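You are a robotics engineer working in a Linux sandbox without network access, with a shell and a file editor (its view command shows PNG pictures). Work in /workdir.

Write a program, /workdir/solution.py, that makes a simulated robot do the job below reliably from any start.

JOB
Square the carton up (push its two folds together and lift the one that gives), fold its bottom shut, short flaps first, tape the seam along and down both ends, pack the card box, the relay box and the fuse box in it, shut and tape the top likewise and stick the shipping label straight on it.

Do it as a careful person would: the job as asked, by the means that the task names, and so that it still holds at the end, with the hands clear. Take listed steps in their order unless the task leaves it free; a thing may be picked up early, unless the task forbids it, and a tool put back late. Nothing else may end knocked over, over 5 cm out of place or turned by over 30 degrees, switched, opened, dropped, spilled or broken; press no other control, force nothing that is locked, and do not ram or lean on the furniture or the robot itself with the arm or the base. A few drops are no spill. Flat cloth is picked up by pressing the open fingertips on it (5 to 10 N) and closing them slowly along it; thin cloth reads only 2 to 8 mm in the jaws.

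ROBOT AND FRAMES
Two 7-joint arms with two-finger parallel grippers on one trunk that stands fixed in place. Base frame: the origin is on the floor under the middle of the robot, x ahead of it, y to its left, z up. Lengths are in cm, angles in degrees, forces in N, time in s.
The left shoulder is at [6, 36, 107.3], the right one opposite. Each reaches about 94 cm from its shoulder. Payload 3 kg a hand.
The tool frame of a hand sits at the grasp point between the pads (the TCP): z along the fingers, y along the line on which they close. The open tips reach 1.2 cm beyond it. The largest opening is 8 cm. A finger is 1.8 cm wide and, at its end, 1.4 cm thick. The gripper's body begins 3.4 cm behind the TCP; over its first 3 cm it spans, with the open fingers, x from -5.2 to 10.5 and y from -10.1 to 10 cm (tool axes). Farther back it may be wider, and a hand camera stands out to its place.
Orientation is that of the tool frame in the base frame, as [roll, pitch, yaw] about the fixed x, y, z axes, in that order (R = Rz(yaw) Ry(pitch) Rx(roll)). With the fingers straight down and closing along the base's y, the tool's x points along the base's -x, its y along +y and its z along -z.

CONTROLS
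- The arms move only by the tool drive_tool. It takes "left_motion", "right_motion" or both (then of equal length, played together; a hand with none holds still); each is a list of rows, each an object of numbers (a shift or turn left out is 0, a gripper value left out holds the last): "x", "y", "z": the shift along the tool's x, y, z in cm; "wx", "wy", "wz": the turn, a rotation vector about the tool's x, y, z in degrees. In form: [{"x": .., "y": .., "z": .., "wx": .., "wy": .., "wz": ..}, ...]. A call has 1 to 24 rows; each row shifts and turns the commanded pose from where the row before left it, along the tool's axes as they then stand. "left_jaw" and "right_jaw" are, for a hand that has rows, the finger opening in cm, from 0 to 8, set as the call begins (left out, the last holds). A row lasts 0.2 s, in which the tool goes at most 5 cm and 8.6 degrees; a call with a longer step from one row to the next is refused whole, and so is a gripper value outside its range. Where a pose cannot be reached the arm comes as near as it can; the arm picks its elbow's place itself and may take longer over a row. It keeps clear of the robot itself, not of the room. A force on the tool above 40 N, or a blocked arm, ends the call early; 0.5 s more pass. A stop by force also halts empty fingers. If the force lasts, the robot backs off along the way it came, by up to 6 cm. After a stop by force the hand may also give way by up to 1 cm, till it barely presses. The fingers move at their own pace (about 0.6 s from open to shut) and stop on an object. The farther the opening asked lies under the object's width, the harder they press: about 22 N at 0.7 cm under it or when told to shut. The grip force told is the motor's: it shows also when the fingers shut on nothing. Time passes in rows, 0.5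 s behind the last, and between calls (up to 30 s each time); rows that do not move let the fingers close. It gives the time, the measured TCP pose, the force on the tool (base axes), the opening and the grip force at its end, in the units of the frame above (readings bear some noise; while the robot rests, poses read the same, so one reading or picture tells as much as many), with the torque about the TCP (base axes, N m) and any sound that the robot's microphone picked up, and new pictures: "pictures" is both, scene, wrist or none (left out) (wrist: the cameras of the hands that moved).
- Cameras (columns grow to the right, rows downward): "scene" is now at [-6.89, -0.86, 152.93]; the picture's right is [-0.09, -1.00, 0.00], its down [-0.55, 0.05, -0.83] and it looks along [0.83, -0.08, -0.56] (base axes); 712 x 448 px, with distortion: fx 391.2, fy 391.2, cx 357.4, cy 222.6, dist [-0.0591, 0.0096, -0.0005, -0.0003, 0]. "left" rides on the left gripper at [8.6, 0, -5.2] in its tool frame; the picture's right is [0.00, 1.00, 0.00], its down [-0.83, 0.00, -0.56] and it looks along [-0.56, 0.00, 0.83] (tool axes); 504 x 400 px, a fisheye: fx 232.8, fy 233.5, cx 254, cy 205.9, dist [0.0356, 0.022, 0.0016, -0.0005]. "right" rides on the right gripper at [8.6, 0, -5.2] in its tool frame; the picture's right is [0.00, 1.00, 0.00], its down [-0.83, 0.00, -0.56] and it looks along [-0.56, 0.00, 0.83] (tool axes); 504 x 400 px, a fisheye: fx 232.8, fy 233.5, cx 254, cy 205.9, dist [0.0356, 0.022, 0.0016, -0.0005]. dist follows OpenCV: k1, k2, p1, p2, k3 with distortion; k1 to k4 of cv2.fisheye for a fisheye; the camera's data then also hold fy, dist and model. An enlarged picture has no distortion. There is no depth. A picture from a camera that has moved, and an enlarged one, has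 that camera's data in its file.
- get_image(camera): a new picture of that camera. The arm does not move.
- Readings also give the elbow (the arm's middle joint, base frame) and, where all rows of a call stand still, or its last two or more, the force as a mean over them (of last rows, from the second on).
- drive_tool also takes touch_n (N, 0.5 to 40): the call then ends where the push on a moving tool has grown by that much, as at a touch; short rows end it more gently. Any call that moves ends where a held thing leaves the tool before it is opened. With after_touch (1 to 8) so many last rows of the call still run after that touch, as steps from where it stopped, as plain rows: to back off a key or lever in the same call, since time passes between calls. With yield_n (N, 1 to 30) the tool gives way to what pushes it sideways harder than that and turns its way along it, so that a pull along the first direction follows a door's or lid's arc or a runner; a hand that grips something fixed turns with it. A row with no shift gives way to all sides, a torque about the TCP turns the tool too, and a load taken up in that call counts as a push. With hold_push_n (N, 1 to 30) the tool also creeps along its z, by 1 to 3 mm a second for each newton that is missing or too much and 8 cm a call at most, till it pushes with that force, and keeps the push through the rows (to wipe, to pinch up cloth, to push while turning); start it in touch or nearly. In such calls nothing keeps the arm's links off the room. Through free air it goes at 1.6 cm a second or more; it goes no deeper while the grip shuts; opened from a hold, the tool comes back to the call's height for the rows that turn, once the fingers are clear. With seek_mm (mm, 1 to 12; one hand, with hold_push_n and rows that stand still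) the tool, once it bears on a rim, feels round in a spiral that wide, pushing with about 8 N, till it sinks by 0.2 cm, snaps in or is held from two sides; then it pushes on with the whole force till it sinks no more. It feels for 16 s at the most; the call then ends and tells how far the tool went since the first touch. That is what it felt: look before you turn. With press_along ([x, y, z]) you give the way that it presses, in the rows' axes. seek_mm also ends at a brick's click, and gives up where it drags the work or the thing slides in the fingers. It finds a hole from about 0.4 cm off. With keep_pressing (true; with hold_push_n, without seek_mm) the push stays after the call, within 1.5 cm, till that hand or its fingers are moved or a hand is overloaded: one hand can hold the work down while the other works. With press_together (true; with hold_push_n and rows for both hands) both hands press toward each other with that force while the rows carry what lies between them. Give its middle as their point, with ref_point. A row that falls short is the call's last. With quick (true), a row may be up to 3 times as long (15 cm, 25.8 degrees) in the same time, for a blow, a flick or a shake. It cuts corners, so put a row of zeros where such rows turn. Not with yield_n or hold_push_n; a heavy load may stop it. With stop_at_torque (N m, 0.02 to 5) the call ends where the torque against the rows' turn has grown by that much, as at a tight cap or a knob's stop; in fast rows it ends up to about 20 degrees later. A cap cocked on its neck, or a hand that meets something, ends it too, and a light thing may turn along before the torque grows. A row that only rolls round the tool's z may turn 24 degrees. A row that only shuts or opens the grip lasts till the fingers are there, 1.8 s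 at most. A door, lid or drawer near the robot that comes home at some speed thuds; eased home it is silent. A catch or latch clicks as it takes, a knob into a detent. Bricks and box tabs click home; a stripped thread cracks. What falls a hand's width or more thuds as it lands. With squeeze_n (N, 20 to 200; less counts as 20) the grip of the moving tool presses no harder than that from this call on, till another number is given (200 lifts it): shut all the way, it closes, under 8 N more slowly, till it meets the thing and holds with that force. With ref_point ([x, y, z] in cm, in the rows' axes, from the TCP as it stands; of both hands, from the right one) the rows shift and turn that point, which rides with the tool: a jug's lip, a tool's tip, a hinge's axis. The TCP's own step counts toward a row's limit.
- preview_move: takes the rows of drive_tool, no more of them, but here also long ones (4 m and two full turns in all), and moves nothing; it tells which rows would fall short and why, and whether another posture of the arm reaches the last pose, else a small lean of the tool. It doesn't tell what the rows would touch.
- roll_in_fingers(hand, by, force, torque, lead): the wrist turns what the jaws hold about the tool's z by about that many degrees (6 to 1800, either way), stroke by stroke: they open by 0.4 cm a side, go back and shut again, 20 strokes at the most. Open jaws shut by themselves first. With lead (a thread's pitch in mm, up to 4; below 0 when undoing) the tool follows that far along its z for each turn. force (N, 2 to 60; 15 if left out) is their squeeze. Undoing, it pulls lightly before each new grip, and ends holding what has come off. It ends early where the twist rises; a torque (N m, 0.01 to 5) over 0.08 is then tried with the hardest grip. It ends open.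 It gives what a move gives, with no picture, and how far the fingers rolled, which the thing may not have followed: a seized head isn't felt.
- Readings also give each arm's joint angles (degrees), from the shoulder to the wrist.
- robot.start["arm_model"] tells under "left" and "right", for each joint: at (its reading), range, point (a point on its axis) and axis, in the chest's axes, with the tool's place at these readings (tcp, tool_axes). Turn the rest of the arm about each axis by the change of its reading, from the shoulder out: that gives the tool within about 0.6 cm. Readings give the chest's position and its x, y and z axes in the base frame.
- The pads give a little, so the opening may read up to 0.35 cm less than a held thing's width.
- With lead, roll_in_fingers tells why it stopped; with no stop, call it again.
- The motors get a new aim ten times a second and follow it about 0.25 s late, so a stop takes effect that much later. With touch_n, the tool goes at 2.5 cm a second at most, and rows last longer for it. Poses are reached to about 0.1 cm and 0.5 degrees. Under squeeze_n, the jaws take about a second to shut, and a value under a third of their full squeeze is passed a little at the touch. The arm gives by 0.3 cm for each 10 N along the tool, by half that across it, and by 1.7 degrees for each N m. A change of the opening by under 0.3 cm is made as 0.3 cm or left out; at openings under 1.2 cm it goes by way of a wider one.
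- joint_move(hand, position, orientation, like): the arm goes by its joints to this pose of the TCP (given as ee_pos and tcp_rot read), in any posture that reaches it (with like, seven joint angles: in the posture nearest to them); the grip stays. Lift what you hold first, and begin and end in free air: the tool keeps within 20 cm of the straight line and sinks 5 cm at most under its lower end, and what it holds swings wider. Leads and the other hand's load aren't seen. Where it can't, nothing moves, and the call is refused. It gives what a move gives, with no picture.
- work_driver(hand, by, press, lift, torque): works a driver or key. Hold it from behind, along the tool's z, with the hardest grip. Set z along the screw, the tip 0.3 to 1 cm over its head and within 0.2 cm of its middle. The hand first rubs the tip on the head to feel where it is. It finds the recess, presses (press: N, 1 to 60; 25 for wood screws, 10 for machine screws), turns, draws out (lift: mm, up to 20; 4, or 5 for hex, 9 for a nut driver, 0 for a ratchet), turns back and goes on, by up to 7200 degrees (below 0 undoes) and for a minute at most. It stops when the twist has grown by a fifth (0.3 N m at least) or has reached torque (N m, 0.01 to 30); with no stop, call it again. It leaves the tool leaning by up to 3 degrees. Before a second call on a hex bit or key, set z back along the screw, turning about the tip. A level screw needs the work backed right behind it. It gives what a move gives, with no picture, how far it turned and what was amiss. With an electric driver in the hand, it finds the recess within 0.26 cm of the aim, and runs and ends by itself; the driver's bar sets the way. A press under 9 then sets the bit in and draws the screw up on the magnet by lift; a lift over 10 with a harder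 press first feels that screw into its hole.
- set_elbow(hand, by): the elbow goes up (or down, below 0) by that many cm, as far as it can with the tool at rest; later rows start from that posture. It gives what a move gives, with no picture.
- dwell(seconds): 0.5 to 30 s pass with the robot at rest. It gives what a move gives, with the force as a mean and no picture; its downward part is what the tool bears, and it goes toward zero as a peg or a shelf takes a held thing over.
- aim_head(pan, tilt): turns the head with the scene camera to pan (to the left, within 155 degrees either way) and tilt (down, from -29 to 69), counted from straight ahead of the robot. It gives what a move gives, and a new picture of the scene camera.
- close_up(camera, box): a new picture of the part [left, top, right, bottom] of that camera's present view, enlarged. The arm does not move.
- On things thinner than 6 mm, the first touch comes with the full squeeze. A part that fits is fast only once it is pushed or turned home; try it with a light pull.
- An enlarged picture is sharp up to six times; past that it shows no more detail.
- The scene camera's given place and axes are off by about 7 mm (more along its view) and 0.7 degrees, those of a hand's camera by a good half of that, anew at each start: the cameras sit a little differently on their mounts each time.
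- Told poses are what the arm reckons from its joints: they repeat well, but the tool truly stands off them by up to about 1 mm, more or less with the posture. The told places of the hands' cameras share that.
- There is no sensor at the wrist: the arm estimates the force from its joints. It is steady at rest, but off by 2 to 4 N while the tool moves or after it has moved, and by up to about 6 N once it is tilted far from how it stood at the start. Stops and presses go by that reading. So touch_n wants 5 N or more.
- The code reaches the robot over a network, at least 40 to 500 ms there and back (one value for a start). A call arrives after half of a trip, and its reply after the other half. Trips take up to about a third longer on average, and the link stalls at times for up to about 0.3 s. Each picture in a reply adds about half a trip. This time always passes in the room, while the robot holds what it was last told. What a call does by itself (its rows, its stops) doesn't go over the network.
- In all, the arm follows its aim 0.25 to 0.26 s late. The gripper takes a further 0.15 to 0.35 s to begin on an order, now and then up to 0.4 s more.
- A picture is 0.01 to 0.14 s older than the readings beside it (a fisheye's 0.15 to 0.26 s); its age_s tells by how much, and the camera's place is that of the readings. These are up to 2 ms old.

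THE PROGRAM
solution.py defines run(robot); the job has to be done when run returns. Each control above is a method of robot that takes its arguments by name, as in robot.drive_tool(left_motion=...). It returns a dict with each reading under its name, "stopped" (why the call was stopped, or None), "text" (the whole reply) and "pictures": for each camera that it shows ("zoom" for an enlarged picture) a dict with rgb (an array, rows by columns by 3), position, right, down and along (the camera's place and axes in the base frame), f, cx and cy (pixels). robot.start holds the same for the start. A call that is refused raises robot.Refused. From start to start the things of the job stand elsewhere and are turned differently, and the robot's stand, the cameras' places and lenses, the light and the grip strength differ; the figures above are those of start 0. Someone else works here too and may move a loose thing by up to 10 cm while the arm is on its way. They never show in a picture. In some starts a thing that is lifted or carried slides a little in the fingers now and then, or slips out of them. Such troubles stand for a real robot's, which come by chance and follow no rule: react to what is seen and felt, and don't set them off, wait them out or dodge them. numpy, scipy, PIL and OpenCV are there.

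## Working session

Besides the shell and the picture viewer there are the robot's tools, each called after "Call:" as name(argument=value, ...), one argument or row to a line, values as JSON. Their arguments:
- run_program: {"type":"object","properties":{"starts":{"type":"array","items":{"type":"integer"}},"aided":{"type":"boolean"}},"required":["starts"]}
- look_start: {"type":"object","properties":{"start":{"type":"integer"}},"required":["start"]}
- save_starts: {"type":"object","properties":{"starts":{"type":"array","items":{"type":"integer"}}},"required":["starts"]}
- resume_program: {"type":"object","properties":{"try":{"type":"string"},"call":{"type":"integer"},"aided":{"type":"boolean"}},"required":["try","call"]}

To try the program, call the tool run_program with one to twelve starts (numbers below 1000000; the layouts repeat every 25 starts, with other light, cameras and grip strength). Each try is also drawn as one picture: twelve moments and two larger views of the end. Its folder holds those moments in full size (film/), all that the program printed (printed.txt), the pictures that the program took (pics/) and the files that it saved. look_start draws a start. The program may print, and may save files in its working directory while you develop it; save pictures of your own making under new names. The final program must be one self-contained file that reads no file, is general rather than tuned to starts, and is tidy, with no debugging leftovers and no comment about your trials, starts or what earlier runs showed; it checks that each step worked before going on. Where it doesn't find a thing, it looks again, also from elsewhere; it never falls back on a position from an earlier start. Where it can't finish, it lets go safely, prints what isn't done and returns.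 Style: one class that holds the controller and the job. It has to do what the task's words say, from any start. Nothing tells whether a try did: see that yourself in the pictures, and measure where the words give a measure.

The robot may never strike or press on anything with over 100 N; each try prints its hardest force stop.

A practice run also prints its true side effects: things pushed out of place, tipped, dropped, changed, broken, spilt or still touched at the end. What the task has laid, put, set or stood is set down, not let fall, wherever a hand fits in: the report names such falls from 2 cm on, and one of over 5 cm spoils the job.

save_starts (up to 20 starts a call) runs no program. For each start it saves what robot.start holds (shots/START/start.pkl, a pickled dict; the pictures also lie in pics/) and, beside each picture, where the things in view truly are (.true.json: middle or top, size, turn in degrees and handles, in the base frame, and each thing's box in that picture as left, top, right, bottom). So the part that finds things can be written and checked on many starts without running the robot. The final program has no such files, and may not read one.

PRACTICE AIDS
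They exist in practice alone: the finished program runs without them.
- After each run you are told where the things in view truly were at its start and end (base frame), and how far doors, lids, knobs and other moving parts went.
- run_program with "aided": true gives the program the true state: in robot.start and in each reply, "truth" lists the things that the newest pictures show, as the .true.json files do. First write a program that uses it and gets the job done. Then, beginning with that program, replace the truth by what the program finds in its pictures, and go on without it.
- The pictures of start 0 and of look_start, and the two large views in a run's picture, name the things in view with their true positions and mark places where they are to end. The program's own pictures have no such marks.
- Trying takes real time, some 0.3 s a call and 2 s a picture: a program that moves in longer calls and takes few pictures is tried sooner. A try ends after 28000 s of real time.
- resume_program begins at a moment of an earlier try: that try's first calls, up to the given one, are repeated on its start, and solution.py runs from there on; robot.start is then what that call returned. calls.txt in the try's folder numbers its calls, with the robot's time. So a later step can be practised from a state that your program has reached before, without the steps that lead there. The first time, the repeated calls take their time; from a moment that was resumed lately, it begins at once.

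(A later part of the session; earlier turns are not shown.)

Call:
run_program(
  starts=[112,113,114,115,116,117,118,119,120,121,122,123],
)

```text
start 112: the program ran to its end; ended at 905 s after 513 calls; force stops 0; side effects: none; picture: runs/129_start112/film.png
truly, at the start (base frame, cm): carton middle [73.8, -18.5, 74.2], turned -90.0 degrees; card box middle [68.3, 0.0, 75.8], turned 4.0 degrees; carton inside top [69.3, -18.5, 82.8], turned -90.0 degrees; relay box middle [62.1, 16.6, 75.4], turned 14.0 degrees; fuse box middle [76.8, 23.3, 75.6], turned -42.0 degrees; shipping label middle [86.8, 6.0, 81.5], turned -90.0 degrees; carton front bottom flap middle [64.4, -18.5, 74.2], turned to 0.0 degrees (shut 90.0, open 0.0); carton left bottom flap middle [64.8, -15.0, 74.9], turned to 0.0 degrees (shut 90.0, open 0.0); carton back bottom flap middle [64.4, -35.5, 75.2], turned to 0.0 degrees (shut 90.0, open 0.0); carton right bottom flap middle [64.8, -39.0, 74.5], turned to -0.0 degrees (shut 90.0, open 0.0); carton left wall middle [73.8, -15.0, 74.9], turned to 2.0 degrees (shut 90.0, open 0.0); carton back wall middle [73.8, -35.5, 75.2], turned to 178.0 degrees (shut 90.0, open 0.0); label feeder middle [89.4, 6.0, 77.7], turned -90.0 degrees; carton left top flap middle [82.8, -15.0, 74.9], turned to 0.0 degrees (shut 90.0, open 0.0); carton front top flap middle [83.2, -18.5, 74.2], turned to 0.0 degrees (shut 90.0, open 0.0); carton back top flap middle [83.2, -35.5, 75.2], turned to 0.0 degrees (shut 90.0, open 0.0)
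truly, at the end (base frame, cm): carton middle [69.0, -11.2, 79.2], turned -7.0 degrees; carton inside top [67.9, -19.8, 74.8], turned -7.0 degrees; shipping label middle [68.2, -15.4, 84.5], turned -97.0 degrees
truly, parts that move: carton front bottom flap turns from 90 (shut) to 0 (open) degrees: 0 at the start, 0 to 90.3 on the way, 90 at the end; carton left bottom flap turns from 90 (shut) to 0 (open) degrees: 0 at the start, 0 to 166.6 on the way, 89.7 at the end; carton back bottom flap turns from 90 (shut) to 0 (open) degrees: 0 at the start, 0 to 90.3 on the way, 90 at the end; carton right bottom flap turns from 90 (shut) to 0 (open) degrees: -0 at the start, -0 to 166.7 on the way, 89.7 at the end; carton left wall turns from 90 (shut) to 0 (open) degrees: 2 at the start, 2 to 133.7 on the way, 89.8 at the end; carton back wall turns from 90 (shut) to 0 (open) degrees: 178 at the start, 46.3 to 178 on the way, 90.2 at the end; carton left top flap turns from 90 (shut) to 0 (open) degrees: 0 at the start, -0.8 to 131.1 on the way, 90 at the end; carton front top flap turns from 90 (shut) to 0 (open) degrees: 0 at the start, -91 to 90.3 on the way, 90.2 at the end
The job is done.

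start 113: the program ran to its end; ended at 1133 s after 608 calls; force stops 0; side effects: none; picture: runs/129_start113/film.png
truly, at the start (base frame, cm): carton middle [72.1, -26.8, 74.2], turned -94.0 degrees; card box middle [66.4, -5.6, 75.8], turned 1.0 degrees; carton inside top [67.6, -26.5, 82.8], turned -94.0 degrees; relay box middle [69.1, 5.4, 75.4], turned 78.0 degrees; fuse box middle [66.5, 18.8, 75.6], turned -103.0 degrees; shipping label middle [86.2, -3.9, 81.5], turned -100.0 degrees; carton front bottom flap middle [62.7, -26.2, 74.2], turned to 0.0 degrees (shut 90.0, open 0.0); carton back bottom flap middle [61.5, -43.1, 75.2], turned to 0.0 degrees (shut 90.0, open 0.0); carton left bottom flap middle [63.3, -22.7, 74.9], turned to 0.0 degrees (shut 90.0, open 0.0); carton back wall middle [70.9, -43.8, 75.2], turned to 178.0 degrees (shut 90.0, open 0.0); carton left wall middle [72.3, -23.3, 74.9], turned to 2.0 degrees (shut 90.0, open 0.0); carton front top flap middle [81.4, -27.5, 74.2], turned to 0.0 degrees (shut 90.0, open 0.0); carton left top flap middle [81.3, -23.9, 74.9], turned to 0.0 degrees (shut 90.0, open 0.0); carton back top flap middle [80.2, -44.4, 75.2], turned to 0.0 degrees (shut 90.0, open 0.0); red tape gun middle [75.6, -65.8, 76.9], turned 2.0 degrees
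truly, at the end (base frame, cm): carton middle [69.0, -11.3, 79.2], turned -6.0 degrees; shipping label middle [69.0, -15.8, 84.5], turned -96.0 degrees
truly, parts that move: carton front bottom flap turns from 90 (shut) to 0 (open) degrees: 0 at the start, -0.1 to 90.3 on the way, 90 at the end; carton back bottom flap turns from 90 (shut) to 0 (open) degrees: 0 at the start, -0.5 to 90.3 on the way, 90 at the end; carton left bottom flap turns from 90 (shut) to 0 (open) degrees: 0 at the start, -0.2 to 163.4 on the way, 89.7 at the end; carton back wall turns from 90 (shut) to 0 (open) degrees: 178 at the start, 45.7 to 178 on the way, 91.3 at the end; carton left wall turns from 90 (shut) to 0 (open) degrees: 2 at the start, 2 to 134.3 on the way, 88.7 at the end; carton front top flap turns from 90 (shut) to 0 (open) degrees: 0 at the start, -91.2 to 90.3 on the way, 90.2 at the end; carton left top flap turns from 90 (shut) to 0 (open) degrees: 0 at the start, 0 to 127.7 on the way, 89.9 at the end; carton back top flap turns from 90 (shut) to 0 (open) degrees: 0 at the start, -91.3 to 90.3 on the way, 89.8 at the end
Trouble: the flat carton does not come to its place
Trouble: stopped in row 4 (right hand): the held thing left the tool; the commanded pose is now the measured one
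The job is done.

start 114: the program ran to its end; ended at 1113 s after 571 calls; force stops 0; side effects: none; picture: runs/129_start114/film.png
truly, at the start (base frame, cm): carton middle [69.3, -21.7, 74.2], turned -94.0 degrees; card box middle [64.1, -0.5, 75.8], turned -177.0 degrees; carton inside top [64.8, -21.4, 82.8], turned -94.0 degrees; relay box middle [68.8, 8.3, 75.4], turned -4.0 degrees; fuse box middle [68.7, 20.7, 75.6], turned -135.0 degrees; shipping label middle [82.9, 9.6, 81.5], turned -100.0 degrees; carton back bottom flap middle [58.7, -38.0, 75.2], turned to 0.0 degrees (shut 90.0, open 0.0); carton right bottom flap middle [58.9, -41.5, 74.5], turned to -0.0 degrees (shut 90.0, open 0.0); carton back wall middle [68.1, -38.6, 75.2], turned to 178.0 degrees (shut 90.0, open 0.0); carton front bottom flap middle [59.9, -21.0, 74.2], turned to 0.0 degrees (shut 90.0, open 0.0); carton left bottom flap middle [60.6, -17.5, 74.9], turned to 0.0 degrees (shut 90.0, open 0.0); label feeder middle [85.5, 9.1, 77.7], turned -100.0 degrees; carton left wall middle [69.5, -18.2, 74.9], turned to 2.0 degrees (shut 90.0, open 0.0); carton back top flap middle [77.5, -39.3, 75.2], turned to 0.0 degrees (shut 90.0, open 0.0); carton front top flap middle [78.6, -22.3, 74.2], turned to 0.0 degrees (shut 90.0, open 0.0); carton left top flap middle [78.5, -18.8, 74.9], turned to 0.0 degrees (shut 90.0, open 0.0)
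truly, at the end (base frame, cm): carton middle [69.2, -11.3, 79.2], turned -7.0 degrees; shipping label middle [69.0, -15.7, 84.5], turned -97.0 degrees
truly, parts that move: carton back bottom flap turns from 90 (shut) to 0 (open) degrees: 0 at the start, -0.2 to 90.3 on the way, 90 at the end; carton right bottom flap turns from 90 (shut) to 0 (open) degrees: -0 at the start, -0 to 163.7 on the way, 89.7 at the end; carton back wall turns from 90 (shut) to 0 (open) degrees: 178 at the start, 45.3 to 178 on the way, 89.7 at the end; carton front bottom flap turns from 90 (shut) to 0 (open) degrees: 0 at the start, 0 to 90.3 on the way, 90 at the end; carton left bottom flap turns from 90 (shut) to 0 (open) degrees: 0 at the start, 0 to 169.8 on the way, 89.7 at the end; carton left wall turns from 90 (shut) to 0 (open) degrees: 2 at the start, 2 to 134.7 on the way, 90.3 at the end; carton back top flap turns from 90 (shut) to 0 (open) degrees: 0 at the start, -91.2 to 90.3 on the way, 90 at the end; carton front top flap turns from 90 (shut) to 0 (open) degrees: 0 at the start, -90.7 to 90.3 on the way, 90.2 at the end
The job is done.

start 115: the program ran to its end; ended at 930 s after 500 calls; force stops 0; side effects: none; picture: runs/129_start115/film.png
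truly, at the start (base frame, cm): card box middle [64.8, -7.1, 75.8], turned 178.0 degrees; carton inside top [69.3, -23.5, 82.8], turned -90.0 degrees; relay box middle [67.3, 3.5, 75.4], turned -4.0 degrees; fuse box middle [67.5, 20.3, 75.6], turned 157.0 degrees; shipping label middle [86.8, 1.0, 81.5], turned -90.0 degrees; carton back bottom flap middle [64.4, -40.5, 75.2], turned to 0.0 degrees (shut 90.0, open 0.0); carton right bottom flap middle [64.8, -44.0, 74.5], turned to -0.0 degrees (shut 90.0, open 0.0); carton front bottom flap middle [64.4, -23.5, 74.2], turned to 0.0 degrees (shut 90.0, open 0.0); carton left bottom flap middle [64.8, -20.0, 74.9], turned to 0.0 degrees (shut 90.0, open 0.0); carton back wall middle [73.8, -40.5, 75.2], turned to 178.0 degrees (shut 90.0, open 0.0); carton left wall middle [73.8, -20.0, 74.9], turned to 2.0 degrees (shut 90.0, open 0.0); carton back top flap middle [83.2, -40.5, 75.2], turned to 0.0 degrees (shut 90.0, open 0.0)
truly, at the end (base frame, cm): carton middle [69.3, -11.2, 79.2], turned -6.0 degrees; shipping label middle [69.1, -15.7, 84.5], turned -97.0 degrees
truly, parts that move: carton back bottom flap turns from 90 (shut) to 0 (open) degrees: 0 at the start, 0 to 90.3 on the way, 90 at the end; carton right bottom flap turns from 90 (shut) to 0 (open) degrees: -0 at the start, -0 to 161.8 on the way, 89.7 at the end; carton front bottom flap turns from 90 (shut) to 0 (open) degrees: 0 at the start, 0 to 90.3 on the way, 90 at the end; carton left bottom flap turns from 90 (shut) to 0 (open) degrees: 0 at the start, 0 to 169.6 on the way, 89.7 at the end; carton back wall turns from 90 (shut) to 0 (open) degrees: 178 at the start, 46.2 to 178 on the way, 90.3 at the end; carton left wall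 turns from 90 (shut) to 0 (open) degrees: 2 at the start, 2 to 133.8 on the way, 89.7 at the end; carton back top flap turns from 90 (shut) to 0 (open) degrees: 0 at the start, -90.3 to 90.1 on the way, 89.9 at the end; carton front top flap turns from 90 (shut) to 0 (open) degrees: 0 at the start, -90.4 to 90.3 on the way, 90.2 at the end
The job is done.

start 116: the program ran to its end; ended at 1308 s after 682 calls; force stops 1, the hardest at 40 N; side effects: none; picture: runs/129_start116/film.png
truly, at the start (base frame, cm): carton middle [69.7, -27.0, 74.2], turned -82.0 degrees; card box middle [69.3, 1.6, 75.8], turned -50.0 degrees; carton inside top [65.3, -27.6, 82.8], turned -82.0 degrees; relay box middle [84.8, 20.2, 75.4], turned 153.0 degrees; fuse box middle [67.5, 18.3, 75.6], turned 85.0 degrees; shipping label middle [88.6, -2.7, 81.5], turned -89.0 degrees; carton left bottom flap middle [60.3, -24.8, 74.9], turned to 0.0 degrees (shut 90.0, open 0.0); carton front bottom flap middle [60.4, -28.3, 74.2], turned to 0.0 degrees (shut 90.0, open 0.0); carton back bottom flap middle [62.8, -45.2, 75.2], turned to 0.0 degrees (shut 90.0, open 0.0); carton left wall middle [69.2, -23.5, 74.9], turned to 2.0 degrees (shut 90.0, open 0.0); carton back wall middle [72.1, -43.8, 75.2], turned to 178.0 degrees (shut 90.0, open 0.0); carton left top flap middle [78.1, -22.3, 74.9], turned to 0.0 degrees (shut 90.0, open 0.0); carton front top flap middle [79.0, -25.7, 74.2], turned to 0.0 degrees (shut 90.0, open 0.0); label feeder middle [91.2, -2.7, 77.7], turned -89.0 degrees; carton back top flap middle [81.4, -42.5, 75.2], turned to 0.0 degrees (shut 90.0, open 0.0)
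truly, at the end (base frame, cm): carton middle [71.3, -11.7, 79.2], turned -12.0 degrees; shipping label middle [70.6, -16.0, 84.5], turned -102.0 degrees
truly, parts that move: carton left bottom flap turns from 90 (shut) to 0 (open) degrees: 0 at the start, 0 to 165.4 on the way, 89.7 at the end; carton front bottom flap turns from 90 (shut) to 0 (open) degrees: 0 at the start, 0 to 90.3 on the way, 90 at the end; carton back bottom flap turns from 90 (shut) to 0 (open) degrees: 0 at the start, -0.2 to 90.3 on the way, 90 at the end; carton left wall turns from 90 (shut) to 0 (open) degrees: 2 at the start, 2 to 133.2 on the way, 87.9 at the end; carton back wall turns from 90 (shut) to 0 (open) degrees: 178 at the start, 46.8 to 178 on the way, 92.1 at the end; carton left top flap turns from 90 (shut) to 0 (open) degrees: 0 at the start, -0.5 to 128.7 on the way, 89.9 at the end; carton front top flap turns from 90 (shut) to 0 (open) degrees: 0 at the start, -91 to 90.3 on the way, 90.2 at the end; carton back top flap turns from 90 (shut) to 0 (open) degrees: 0 at the start, -91.5 to 90.1 on the way, 90 at the end
Trouble: stopped in row 24 (right hand): the force on the tool passed its limit at 40 N (the readings are from after the stop); the commanded pose is now the measured one
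The job is done.

start 117: the program ran to its end; ended at 905 s after 523 calls; force stops 0; side effects: none; picture: runs/129_start117/film.png
truly, at the start (base frame, cm): carton middle [71.1, -27.7, 74.2], turned -94.0 degrees; card box middle [71.6, -7.3, 75.8], turned 0.0 degrees; carton inside top [66.7, -27.4, 82.8], turned -94.0 degrees; relay box middle [63.1, 1.7, 75.4], turned -10.0 degrees; fuse box middle [76.8, 16.9, 75.6], turned -42.0 degrees; shipping label middle [85.8, -2.3, 81.5], turned -89.0 degrees; carton front bottom flap middle [61.8, -27.1, 74.2], turned to 0.0 degrees (shut 90.0, open 0.0); carton left bottom flap middle [62.4, -23.6, 74.9], turned to 0.0 degrees (shut 90.0, open 0.0); carton back bottom flap middle [60.6, -44.1, 75.2], turned to 0.0 degrees (shut 90.0, open 0.0); carton right bottom flap middle [60.8, -47.6, 74.5], turned to -0.0 degrees (shut 90.0, open 0.0); carton left wall middle [71.4, -24.2, 74.9], turned to 2.0 degrees (shut 90.0, open 0.0); carton back wall middle [70.0, -44.7, 75.2], turned to 178.0 degrees (shut 90.0, open 0.0); carton left top flap middle [80.3, -24.8, 74.9], turned to 0.0 degrees (shut 90.0, open 0.0); carton front top flap middle [80.5, -28.4, 74.2], turned to 0.0 degrees (shut 90.0, open 0.0); label feeder middle [88.4, -2.2, 77.7], turned -89.0 degrees
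truly, at the end (base frame, cm): carton middle [68.8, -11.4, 79.2], turned -6.0 degrees; shipping label middle [68.1, -15.4, 84.5], turned -96.0 degrees
truly, parts that move: carton front bottom flap turns from 90 (shut) to 0 (open) degrees: 0 at the start, 0 to 90.3 on the way, 90 at the end; carton left bottom flap turns from 90 (shut) to 0 (open) degrees: 0 at the start, 0 to 164.1 on the way, 89.7 at the end; carton back bottom flap turns from 90 (shut) to 0 (open) degrees: 0 at the start, -0.3 to 90.3 on the way, 90 at the end; carton right bottom flap turns from 90 (shut) to 0 (open) degrees: -0 at the start, -0 to 169.8 on the way, 89.7 at the end; carton left wall turns from 90 (shut) to 0 (open) degrees: 2 at the start, 2 to 133.6 on the way, 89.8 at the end; carton back wall turns from 90 (shut) to 0 (open) degrees: 178 at the start, 46.4 to 178 on the way, 90.2 at the end; carton left top flap turns from 90 (shut) to 0 (open) degrees: 0 at the start, 0 to 126 on the way, 89.9 at the end; carton front top flap turns from 90 (shut) to 0 (open) degrees: 0 at the start, -91.2 to 90.3 on the way, 90.2 at the end
The job is done.

start 118: the program ran to its end; ended at 962 s after 534 calls; force stops 0; side effects: none; picture: runs/129_start118/film.png
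truly, at the start (base frame, cm): carton middle [69.9, -27.3, 74.2], turned -89.0 degrees; card box middle [74.3, -6.1, 75.8], turned 11.0 degrees; carton inside top [65.5, -27.4, 82.8], turned -89.0 degrees; relay box middle [64.8, 4.5, 75.4], turned 12.0 degrees; fuse box middle [77.6, 13.2, 75.6], turned 27.0 degrees; shipping label middle [88.8, -3.1, 81.5], turned -70.0 degrees; carton back bottom flap middle [60.7, -44.4, 75.2], turned to 0.0 degrees (shut 90.0, open 0.0); carton front bottom flap middle [60.5, -27.4, 74.2], turned to 0.0 degrees (shut 90.0, open 0.0); carton left bottom flap middle [60.9, -23.9, 74.9], turned to 0.0 degrees (shut 90.0, open 0.0); carton back wall middle [70.1, -44.3, 75.2], turned to 178.0 degrees (shut 90.0, open 0.0); carton left wall middle [69.9, -23.8, 74.9], turned to 2.0 degrees (shut 90.0, open 0.0); carton back top flap middle [79.5, -44.2, 75.2], turned to 0.0 degrees (shut 90.0, open 0.0)
truly, at the end (base frame, cm): carton middle [68.9, -11.5, 79.2], turned -8.0 degrees; shipping label middle [68.6, -15.7, 84.5], turned -97.0 degrees
truly, parts that move: carton back bottom flap turns from 90 (shut) to 0 (open) degrees: 0 at the start, -0.2 to 90.3 on the way, 90 at the end; carton front bottom flap turns from 90 (shut) to 0 (open) degrees: 0 at the start, 0 to 90.3 on the way, 90 at the end; carton left bottom flap turns from 90 (shut) to 0 (open) degrees: 0 at the start, 0 to 167.8 on the way, 89.7 at the end; carton back wall turns from 90 (shut) to 0 (open) degrees: 178 at the start, 45.8 to 178 on the way, 92.1 at the end; carton left wall turns from 90 (shut) to 0 (open) degrees: 2 at the start, 2 to 134.2 on the way, 87.9 at the end; carton back top flap turns from 90 (shut) to 0 (open) degrees: 0 at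 the start, -90.8 to 90.3 on the way, 90 at the end; carton front top flap turns from 90 (shut) to 0 (open) degrees: 0 at the start, -90.8 to 90.3 on the way, 90.2 at the end; carton left top flap turns from 90 (shut) to 0 (open) degrees: 0 at the start, 0 to 126.2 on the way, 89.9 at the end
The job is done.

start 119: the program ran to its end; ended at 889 s after 511 calls; force stops 0; side effects: none; picture: runs/129_start119/film.png
truly, at the start (base frame, cm): carton middle [76.1, -31.2, 74.2], turned -111.0 degrees; card box middle [65.1, -10.3, 75.8], turned 6.0 degrees; carton inside top [71.9, -29.6, 82.8], turned -111.0 degrees; relay box middle [63.2, -0.8, 75.4], turned -20.0 degrees; fuse box middle [74.0, 15.2, 75.6], turned -116.0 degrees; shipping label middle [86.6, -4.7, 81.5], turned -70.0 degrees; carton back bottom flap middle [61.3, -43.8, 75.2], turned to 0.0 degrees (shut 90.0, open 0.0); carton right bottom flap middle [60.5, -47.2, 74.5], turned to -0.0 degrees (shut 90.0, open 0.0); carton front bottom flap middle [67.3, -27.9, 74.2], turned to 0.0 degrees (shut 90.0, open 0.0); carton left bottom flap middle [68.9, -24.7, 74.9], turned to 0.0 degrees (shut 90.0, open 0.0); carton back wall middle [70.1, -47.1, 75.2], turned to 178.0 degrees (shut 90.0, open 0.0); carton left wall middle [77.3, -27.9, 74.9], turned to 2.0 degrees (shut 90.0, open 0.0); carton back top flap middle [78.9, -50.4, 75.2], turned to 0.0 degrees (shut 90.0, open 0.0); label feeder middle [89.0, -3.9, 77.7], turned -70.0 degrees; carton front top flap middle [84.9, -34.5, 74.2], turned to 0.0 degrees (shut 90.0, open 0.0); carton left top flap middle [85.7, -31.0, 74.9], turned to 0.0 degrees (shut 90.0, open 0.0)
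truly, at the end (base frame, cm): carton middle [69.0, -11.4, 79.2], turned -7.0 degrees; shipping label middle [68.4, -15.7, 84.5], turned -96.0 degrees
truly, parts that move: carton back bottom flap turns from 90 (shut) to 0 (open) degrees: 0 at the start, 0 to 90.3 on the way, 90 at the end; carton right bottom flap turns from 90 (shut) to 0 (open) degrees: -0 at the start, -0.1 to 168.5 on the way, 89.7 at the end; carton front bottom flap turns from 90 (shut) to 0 (open) degrees: 0 at the start, 0 to 90.3 on the way, 90 at the end; carton left bottom flap turns from 90 (shut) to 0 (open) degrees: 0 at the start, 0 to 165.5 on the way, 89.7 at the end; carton back wall turns from 90 (shut) to 0 (open) degrees: 178 at the start, 46 to 178 on the way, 90.5 at the end; carton left wall turns from 90 (shut) to 0 (open) degrees: 2 at the start, 2 to 134 on the way, 89.5 at the end; carton back top flap turns from 90 (shut) to 0 (open) degrees: 0 at the start, -92.2 to 90.3 on the way, 89.8 at the end; carton front top flap turns from 90 (shut) to 0 (open) degrees: 0 at the start, -90.5 to 90.3 on the way, 90.2 at the end
The job is done.

start 120: the program ran to its end; ended at 994 s after 506 calls; force stops 0; side effects: none; picture: runs/129_start120/film.png
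truly, at the start (base frame, cm): carton middle [73.8, -18.5, 74.2], turned -90.0 degrees; card box middle [68.3, 0.0, 75.8], turned 4.0 degrees; carton inside top [69.3, -18.5, 82.8], turned -90.0 degrees; relay box middle [80.4, 19.7, 75.4], turned -148.0 degrees; fuse box middle [61.8, 19.5, 75.6], turned 165.0 degrees; shipping label middle [86.8, 6.0, 81.5], turned -90.0 degrees; carton back bottom flap middle [64.4, -35.5, 75.2], turned to 0.0 degrees (shut 90.0, open 0.0); carton front bottom flap middle [64.4, -18.5, 74.2], turned to 0.0 degrees (shut 90.0, open 0.0); carton right bottom flap middle [64.8, -39.0, 74.5], turned to -0.0 degrees (shut 90.0, open 0.0); carton left bottom flap middle [64.8, -15.0, 74.9], turned to 0.0 degrees (shut 90.0, open 0.0); carton back wall middle [73.8, -35.5, 75.2], turned to 178.0 degrees (shut 90.0, open 0.0); carton left wall middle [73.8, -15.0, 74.9], turned to 2.0 degrees (shut 90.0, open 0.0); carton back top flap middle [83.2, -35.5, 75.2], turned to 0.0 degrees (shut 90.0, open 0.0); carton front top flap middle [83.2, -18.5, 74.2], turned to 0.0 degrees (shut 90.0, open 0.0); carton left top flap middle [82.8, -15.0, 74.9], turned to 0.0 degrees (shut 90.0, open 0.0); red tape gun middle [75.7, -60.6, 76.9], turned 10.0 degrees
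truly, at the end (base frame, cm): carton middle [68.9, -11.1, 79.2], turned -5.0 degrees; carton inside top [68.2, -19.8, 74.8], turned -5.0 degrees; shipping label middle [68.4, -15.5, 84.5], turned -96.0 degrees
truly, parts that move: carton back bottom flap turns from 90 (shut) to 0 (open) degrees: 0 at the start, -0.3 to 90.2 on the way, 90 at the end; carton front bottom flap turns from 90 (shut) to 0 (open) degrees: 0 at the start, 0 to 90.3 on the way, 90 at the end; carton right bottom flap turns from 90 (shut) to 0 (open) degrees: -0 at the start, -0 to 169.5 on the way, 89.7 at the end; carton left bottom flap turns from 90 (shut) to 0 (open) degrees: 0 at the start, 0 to 164 on the way, 89.7 at the end; carton back wall turns from 90 (shut) to 0 (open) degrees: 178 at the start, 46.3 to 178 on the way, 91.7 at the end; carton left wall turns from 90 (shut) to 0 (open) degrees: 2 at the start, 2 to 133.7 on the way, 88.3 at the end; carton back top flap turns from 90 (shut) to 0 (open) degrees: 0 at the start, -90.8 to 90.2 on the way, 90 at the end; carton front top flap turns from 90 (shut) to 0 (open) degrees: 0 at the start, -90.8 to 90.3 on the way, 90.2 at the end
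The job is done.

start 121: the program ran to its end; ended at 956 s after 521 calls; force stops 0; side effects: none; picture: runs/129_start121/film.png
truly, at the start (base frame, cm): carton middle [72.5, -17.1, 74.2], turned -85.0 degrees; card box middle [73.8, 0.3, 75.8], turned 0.0 degrees; carton inside top [68.0, -17.5, 82.8], turned -85.0 degrees; relay box middle [65.9, 14.5, 75.4], turned 85.0 degrees; fuse box middle [74.5, 20.6, 75.6], turned -112.0 degrees; shipping label middle [85.0, 11.4, 81.5], turned -83.0 degrees; carton back bottom flap middle [64.7, -34.9, 75.2], turned to 0.0 degrees (shut 90.0, open 0.0); carton back wall middle [74.0, -34.0, 75.2], turned to 178.0 degrees (shut 90.0, open 0.0); carton front bottom flap middle [63.1, -18.0, 74.2], turned to 0.0 degrees (shut 90.0, open 0.0); carton left bottom flap middle [63.2, -14.5, 74.9], turned to 0.0 degrees (shut 90.0, open 0.0); carton left wall middle [72.2, -13.6, 74.9], turned to 2.0 degrees (shut 90.0, open 0.0); carton back top flap middle [83.4, -33.2, 75.2], turned to 0.0 degrees (shut 90.0, open 0.0); label feeder middle [87.6, 11.7, 77.7], turned -83.0 degrees; carton front top flap middle [81.8, -16.3, 74.2], turned to 0.0 degrees (shut 90.0, open 0.0); carton left top flap middle [81.1, -12.8, 74.9], turned to 0.0 degrees (shut 90.0, open 0.0)
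truly, at the end (base frame, cm): carton middle [69.2, -11.5, 79.2], turned -7.0 degrees; shipping label middle [68.3, -15.9, 84.5], turned -99.0 degrees
truly, parts that move: carton back bottom flap turns from 90 (shut) to 0 (open) degrees: 0 at the start, -0.1 to 90.3 on the way, 90 at the end; carton back wall turns from 90 (shut) to 0 (open) degrees: 178 at the start, 45.9 to 178 on the way, 89.9 at the end; carton front bottom flap turns from 90 (shut) to 0 (open) degrees: 0 at the start, 0 to 90.3 on the way, 90 at the end; carton left bottom flap turns from 90 (shut) to 0 (open) degrees: 0 at the start, 0 to 168.2 on the way, 89.7 at the end; carton left wall turns from 90 (shut) to 0 (open) degrees: 2 at the start, 2 to 134.1 on the way, 90.1 at the end; carton back top flap turns from 90 (shut) to 0 (open) degrees: 0 at the start, -90.3 to 90.3 on the way, 90 at the end; carton front top flap turns from 90 (shut) to 0 (open) degrees: 0 at the start, -90.5 to 90.3 on the way, 90.2 at the end; carton left top flap turns from 90 (shut) to 0 (open) degrees: 0 at the start, -0.4 to 127.7 on the way, 89.9 at the end
The job is done.

start 122: the program ran to its end; ended at 1109 s after 506 calls; force stops 0; side effects: none; picture: runs/129_start122/film.png
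truly, at the start (base frame, cm): carton middle [74.6, -23.2, 74.2], turned -97.0 degrees; card box middle [75.5, 4.4, 75.8], turned 74.0 degrees; carton inside top [70.2, -22.7, 82.8], turned -97.0 degrees; relay box middle [62.7, 12.7, 75.4], turned 135.0 degrees; fuse box middle [69.4, 24.1, 75.6], turned 167.0 degrees; shipping label middle [88.0, 7.9, 81.5], turned -80.0 degrees; carton front bottom flap middle [65.3, -22.1, 74.2], turned to 0.0 degrees (shut 90.0, open 0.0); carton back bottom flap middle [63.2, -39.0, 75.2], turned to 0.0 degrees (shut 90.0, open 0.0); carton left bottom flap middle [66.1, -18.7, 74.9], turned to 0.0 degrees (shut 90.0, open 0.0); carton right bottom flap middle [63.2, -42.5, 74.5], turned to -0.0 degrees (shut 90.0, open 0.0); carton back wall middle [72.5, -40.1, 75.2], turned to 178.0 degrees (shut 90.0, open 0.0); carton left wall middle [75.0, -19.8, 74.9], turned to 2.0 degrees (shut 90.0, open 0.0); carton left top flap middle [84.0, -20.9, 74.9], turned to 0.0 degrees (shut 90.0, open 0.0); carton front top flap middle [83.9, -24.4, 74.2], turned to 0.0 degrees (shut 90.0, open 0.0); carton back top flap middle [81.9, -41.3, 75.2], turned to 0.0 degrees (shut 90.0, open 0.0)
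truly, at the end (base frame, cm): carton middle [68.9, -11.4, 79.2], turned -8.0 degrees; shipping label middle [68.5, -15.9, 84.5], turned -98.0 degrees
truly, parts that move: carton front bottom flap turns from 90 (shut) to 0 (open) degrees: 0 at the start, -0.1 to 90.3 on the way, 90 at the end; carton back bottom flap turns from 90 (shut) to 0 (open) degrees: 0 at the start, -0.3 to 90.3 on the way, 90 at the end; carton left bottom flap turns from 90 (shut) to 0 (open) degrees: 0 at the start, 0 to 164.9 on the way, 89.7 at the end; carton right bottom flap turns from 90 (shut) to 0 (open) degrees: -0 at the start, -0 to 167.9 on the way, 89.7 at the end; carton back wall turns from 90 (shut) to 0 (open) degrees: 178 at the start, 45.3 to 178 on the way, 89.3 at the end; carton left wall turns from 90 (shut) to 0 (open) degrees: 2 at the start, 2 to 134.7 on the way, 90.7 at the end; carton left top flap turns from 90 (shut) to 0 (open) degrees: 0 at the start, 0 to 125.1 on the way, 89.9 at the end; carton front top flap turns from 90 (shut) to 0 (open) degrees: 0 at the start, -90.5 to 90.3 on the way, 90.2 at the end
The job is done.

start 123: the program ran to its end; ended at 1091 s after 532 calls; force stops 0; side effects: none; picture: runs/129_start123/film.png
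truly, at the start (base frame, cm): carton middle [72.5, -27.4, 74.2], turned -86.0 degrees; card box middle [73.7, -8.7, 75.8], turned 0.0 degrees; carton inside top [68.1, -27.7, 82.8], turned -86.0 degrees; relay box middle [72.1, 1.7, 75.4], turned -1.0 degrees; fuse box middle [75.7, 18.2, 75.6], turned -156.0 degrees; shipping label middle [88.0, -3.7, 81.5], turned -72.0 degrees; carton back bottom flap middle [64.3, -44.9, 75.2], turned to 0.0 degrees (shut 90.0, open 0.0); carton right bottom flap middle [65.0, -48.4, 74.5], turned to -0.0 degrees (shut 90.0, open 0.0); carton front bottom flap middle [63.2, -28.0, 74.2], turned to 0.0 degrees (shut 90.0, open 0.0); carton back wall middle [73.7, -44.3, 75.2], turned to 178.0 degrees (shut 90.0, open 0.0); carton left bottom flap middle [63.3, -24.5, 74.9], turned to 0.0 degrees (shut 90.0, open 0.0); carton left wall middle [72.3, -23.9, 74.9], turned to 2.0 degrees (shut 90.0, open 0.0); carton back top flap middle [83.1, -43.7, 75.2], turned to 0.0 degrees (shut 90.0, open 0.0); carton front top flap middle [81.9, -26.7, 74.2], turned to 0.0 degrees (shut 90.0, open 0.0); carton left top flap middle [81.3, -23.2, 74.9], turned to 0.0 degrees (shut 90.0, open 0.0)
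truly, at the end (base frame, cm): carton middle [70.8, -11.6, 79.2], turned -11.0 degrees; shipping label middle [69.9, -15.9, 84.5], turned -102.0 degrees
truly, parts that move: carton back bottom flap turns from 90 (shut) to 0 (open) degrees: 0 at the start, 0 to 90.3 on the way, 90 at the end; carton right bottom flap turns from 90 (shut) to 0 (open) degrees: -0 at the start, -0.1 to 165.5 on the way, 89.7 at the end; carton front bottom flap turns from 90 (shut) to 0 (open) degrees: 0 at the start, 0 to 90.3 on the way, 90 at the end; carton back wall turns from 90 (shut) to 0 (open) degrees: 178 at the start, 47 to 178 on the way, 91 at the end; carton left bottom flap turns from 90 (shut) to 0 (open) degrees: 0 at the start, 0 to 167.8 on the way, 89.7 at the end; carton left wall turns from 90 (shut) to 0 (open) degrees: 2 at the start, 2 to 133 on the way, 89 at the end; carton back top flap turns from 90 (shut) to 0 (open) degrees: 0 at the start, -90.5 to 90.3 on the way, 89.8 at the end; carton front top flap turns from 90 (shut) to 0 (open) degrees: 0 at the start, -90.3 to 90.3 on the way, 90.2 at the end
The job is done.
```

```bash
cd /workdir; cat dev/ends.py; python3 dev/ends.py 129; ls runs/129_start116 runs/129_start116/film | head -40; cat dev/seq.py
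```

```text
# ends.py RUN -> pics/s.png: the last zoom of each try that shows the whole shut carton
from PIL import Image, ImageDraw; import glob,sys,json,numpy as np
ds=sorted(glob.glob(f'/workdir/runs/{sys.argv[1]}_*')); W=Image.new('RGB',(1500,330*((len(ds)+3)//4)))
for k,d in enumerate(ds):
    for f in sorted(glob.glob(d+'/pics/*zoom.png'))[::-1]:
        c=json.load(open(f[:-3]+'json')); im=Image.open(f)
        P=np.array([(x,y,z) for x in (54,81) for y in (-31,-9) for z in (74,85)],float)-c['position']
        u=c['f']*(P@c['right'])/(P@c['along'])+c['cx']; v=c['f']*(P@c['down'])/(P@c['along'])+c['cy']
        if u.min()>-40 and u.max()<im.width+40 and v.min()>-40 and v.max()<im.height+40: break
    i=im.crop((int(u.min())-10,int(v.min())-10,int(u.max())+10,int(v.max())+10)).resize((375,330),Image.LANCZOS); ImageDraw.Draw(i).text((4,4),d.split('_')[-1],fill='yellow'); W.paste(i,(k%4*375,k//4*330))
W.save('/workdir/pics/s.png')
runs/129_start116:
calls.txt
film
film.png
pics
printed.txt
solution.py

runs/129_start116/film:
00_0s.png
01_38s.png
02_88s.png
03_123s.png
04_206s.png
05_289s.png
06_451s.png
07_629s.png
08_776s.png
09_916s.png
10_1131s.png
11_1308s.png
# seq.py RUN_start from to [kinds] [width]: sheet of the program's pictures
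from PIL import Image, ImageDraw; import glob,sys
d=glob.glob(f'/workdir/runs/{sys.argv[1]}*')[0]; a,b=int(sys.argv[2]),int(sys.argv[3]); kinds=sys.argv[4].split(',') if len(sys.argv)>4 else ['zoom','right']; w=int(sys.argv[5]) if len(sys.argv)>5 else 300
fs=[f for f in sorted(glob.glob(d+'/pics/*.png')) if a<=int(f.split('/')[-1][:3])<=b and any(k in f.split('/')[-1] for k in kinds)]
cols=1500//w; h=w*4//5; W=Image.new('RGB',(cols*w,h*((len(fs)+cols-1)//cols)))
for k,f in enumerate(fs):
    i=Image.open(f); i.thumbnail((w,h),Image.LANCZOS); ImageDraw.Draw(i).text((4,4),f.split('/')[-1][:-4],fill='yellow'); W.paste(i,(k%cols*w,k//cols*h))
W.save('/workdir/pics/s.png'); print(len(fs))
```

View /workdir/pics/s.png

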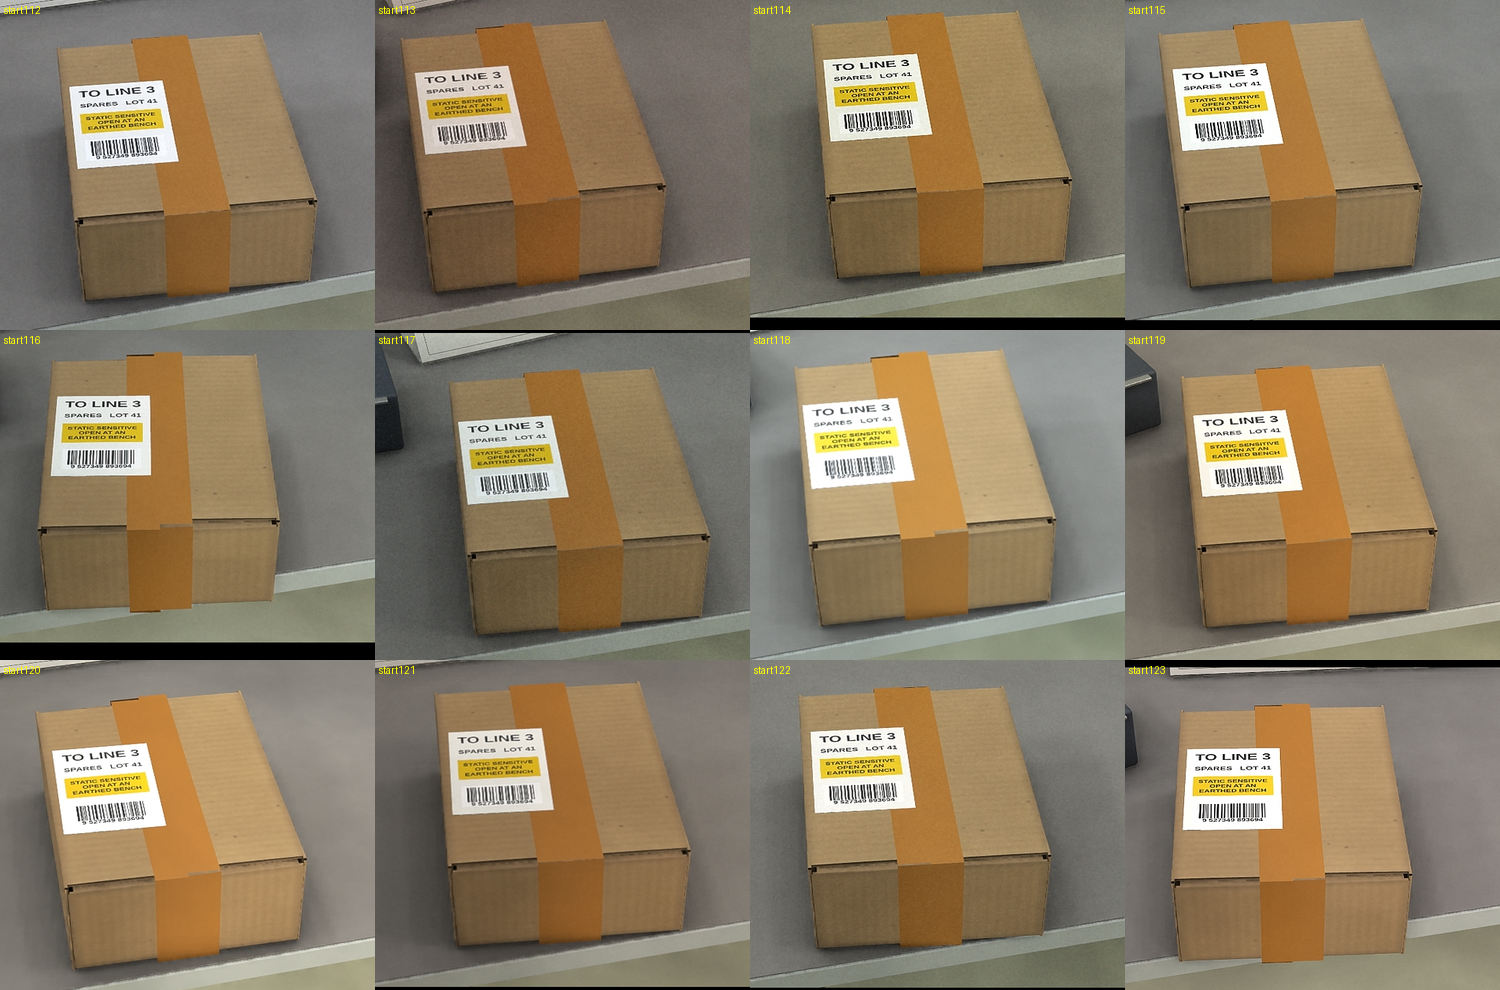

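```bash
cd /workdir && head -3 runs/129_start116/calls.txt | cut -c1-300; grep -nE "40 N|limit|stopp" runs/129_start116/calls.txt | cut -c1-260 | head; grep -nE "left the tool" runs/129_start113/calls.txt | cut -c1-260 | head; ls runs/129_start116/pics | grep png | tr '\n' ' ' | cut -c1-2500
```

```text
1 2.8 s joint_move
2 4.8 s joint_move
3 6.2 s aim_head
000_left.png 000_right.png 000_scene.png 003_scene.png 006_right.png 010_right.png 014_right.png 019_left.png 023_left.png 027_left.png 029_zoom.png 030_zoom.png 031_zoom.png 033_zoom.png 034_zoom.png 035_zoom.png 040_left.png 051_left.png 057_left.png 068_left.png 077_left.png 079_right.png 099_left.png 101_right.png 124_zoom.png 131_left.png 133_right.png 155_zoom.png 162_left.png 164_right.png 174_zoom.png 175_zoom.png 179_right.png 188_zoom.png 195_left.png 197_right.png 206_zoom.png 207_zoom.png 208_zoom.png 209_zoom.png 210_zoom.png 214_right.png 226_right.png 234_left.png 243_zoom.png 244_zoom.png 247_right.png 250_right.png 254_right.png 261_left.png 263_right.png 275_zoom.png 276_zoom.png 277_zoom.png 281_right.png 284_right.png 287_right.png 295_left.png 297_right.png 310_zoom.png 311_zoom.png 312_zoom.png 315_right.png 318_right.png 321_right.png 333_zoom.png 334_zoom.png 338_right.png 341_right.png 344_right.png 358_zoom.png 359_zoom.png 362_right.png 365_right.png 368_right.png 371_zoom.png 372_zoom.png 378_left.png 380_right.png 392_zoom.png 393_zoom.png 397_right.png 404_left.png 409_zoom.png 415_zoom.png 445_zoom.png 446_zoom.png 453_left.png 455_right.png 475_zoom.png 481_left.png 483_right.png 490_zoom.png 491_zoom.png 495_left.png 504_left.png 510_right.png 528_left.png 536_left.png 543_right.png 558_left.png 566_left.png 572_right.png 584_zoom.png 585_zoom.png 591_right.png 593_left.png 606_zoom.png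 607_zoom.png 614_right.png 616_left.png 629_zoom.png 630_zoom.png 631_zoom.png 632_zoom.png 633_zoom.png 637_right.png 645_left.png 649_zoom.png 655_zoom.png 682_zoom.png 683_zoom.png 687_left.png 692_zoom.png 695_zoom.png 726_zoom.png 727_zoom.png 728_zoom.png 732_right.png 742_zoom.png 
```

View /workdir/runs/129_start116/film.png

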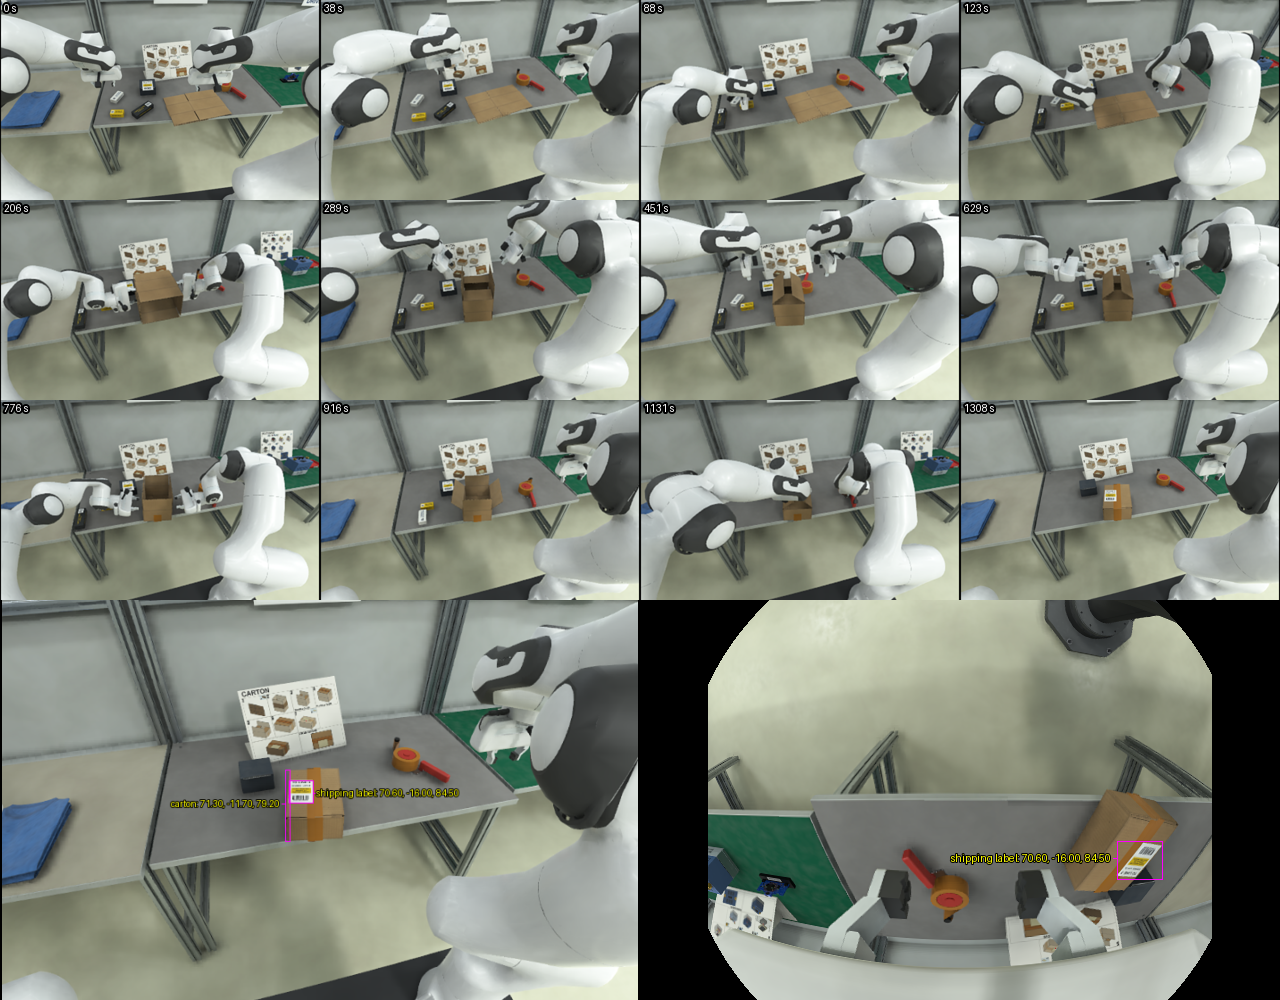

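```bash
cd /workdir && python3 dev/seq.py 129_start116 207 254 zoom,right,left 370; sed -n 205,232p runs/129_start116/calls.txt | tr '\n' ';'; cat dev/t26.py
```

```text
12
205 371.6 s joint_move;206 371.9 s close_up;207 372.2 s close_up;208 374.6 s joint_move;209 375.9 s dwell;210 376.0 s get_image;211 379.2 s joint_move;212 380.4 s dwell;213 380.6 s get_image;214 383.3 s joint_move;215 384.5 s dwell;216 384.7 s get_image;217 391.6 s joint_move;218 394.7 s joint_move;219 395.8 s drive_tool;220 398.2 s joint_move;221 399.8 s drive_tool;222 401.0 s dwell;223 401.2 s get_image;224 402.5 s dwell;225 402.6 s get_image;226 404.7 s drive_tool;227 408.0 s drive_tool;228 409.4 s drive_tool;229 410.3 s drive_tool;230 411.2 s drive_tool;231 412.2 s drive_tool;232 414.3 s drive_tool;import glob
exec(''.join(open(f).read() for f in sorted(glob.glob('/workdir/src/*.py'))))
np.set_printoptions(precision=1, suppress=True)
carton=vec(67.7,-20,-6.5); end=HALF_L+BOARD+1.2
for rim in BOTTOM_RIM,TOP_RIM:
  top=rim+.2; C=standing_carton(carton,rim,90,(60,90,60,90))
  for home in ((69,-60,-15),(88,-54,0),(88,-75,30),(70,-54,30),(70,-75,-30),(85,-54,-30),(80,-54,30)):
    a=within(home,on_handle()); way=[raised(a,5)]+[within(moved(carton,0,y),taping(x,top-LEG,lean)) for x,y,lean in ((8,-22,35),(end+1.8,-14,0),(end+1.8,0,0))]
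    out=[]
    for p,q in zip(way,way[1:]):
        lo=[];g=[];fx=[];hl=[]
        for s in np.linspace(0,1,15):
            P,R=between(p,q,s); G=R@HOLD.T; parts=np.vstack(gun_parts(P-G@HANDLE,G)); sk=skeleton(parts); H=hand_parts((P,R),2.2)
            lo.append(sk[:,2].min()-TABLE); g.append(gap(np.vstack([parts,H]),C)); m=sk[sk[:,1]>-45]; fx.append((m[:,0]-(m[:,2]-TABLE)*0.3).max() if len(m) else 0); hl.append(skeleton(H)[:,2].min()-TABLE)
        out.append(vec(min(lo),min(hl),min(g),max(fx)))
    print(rim,home,*out)
```

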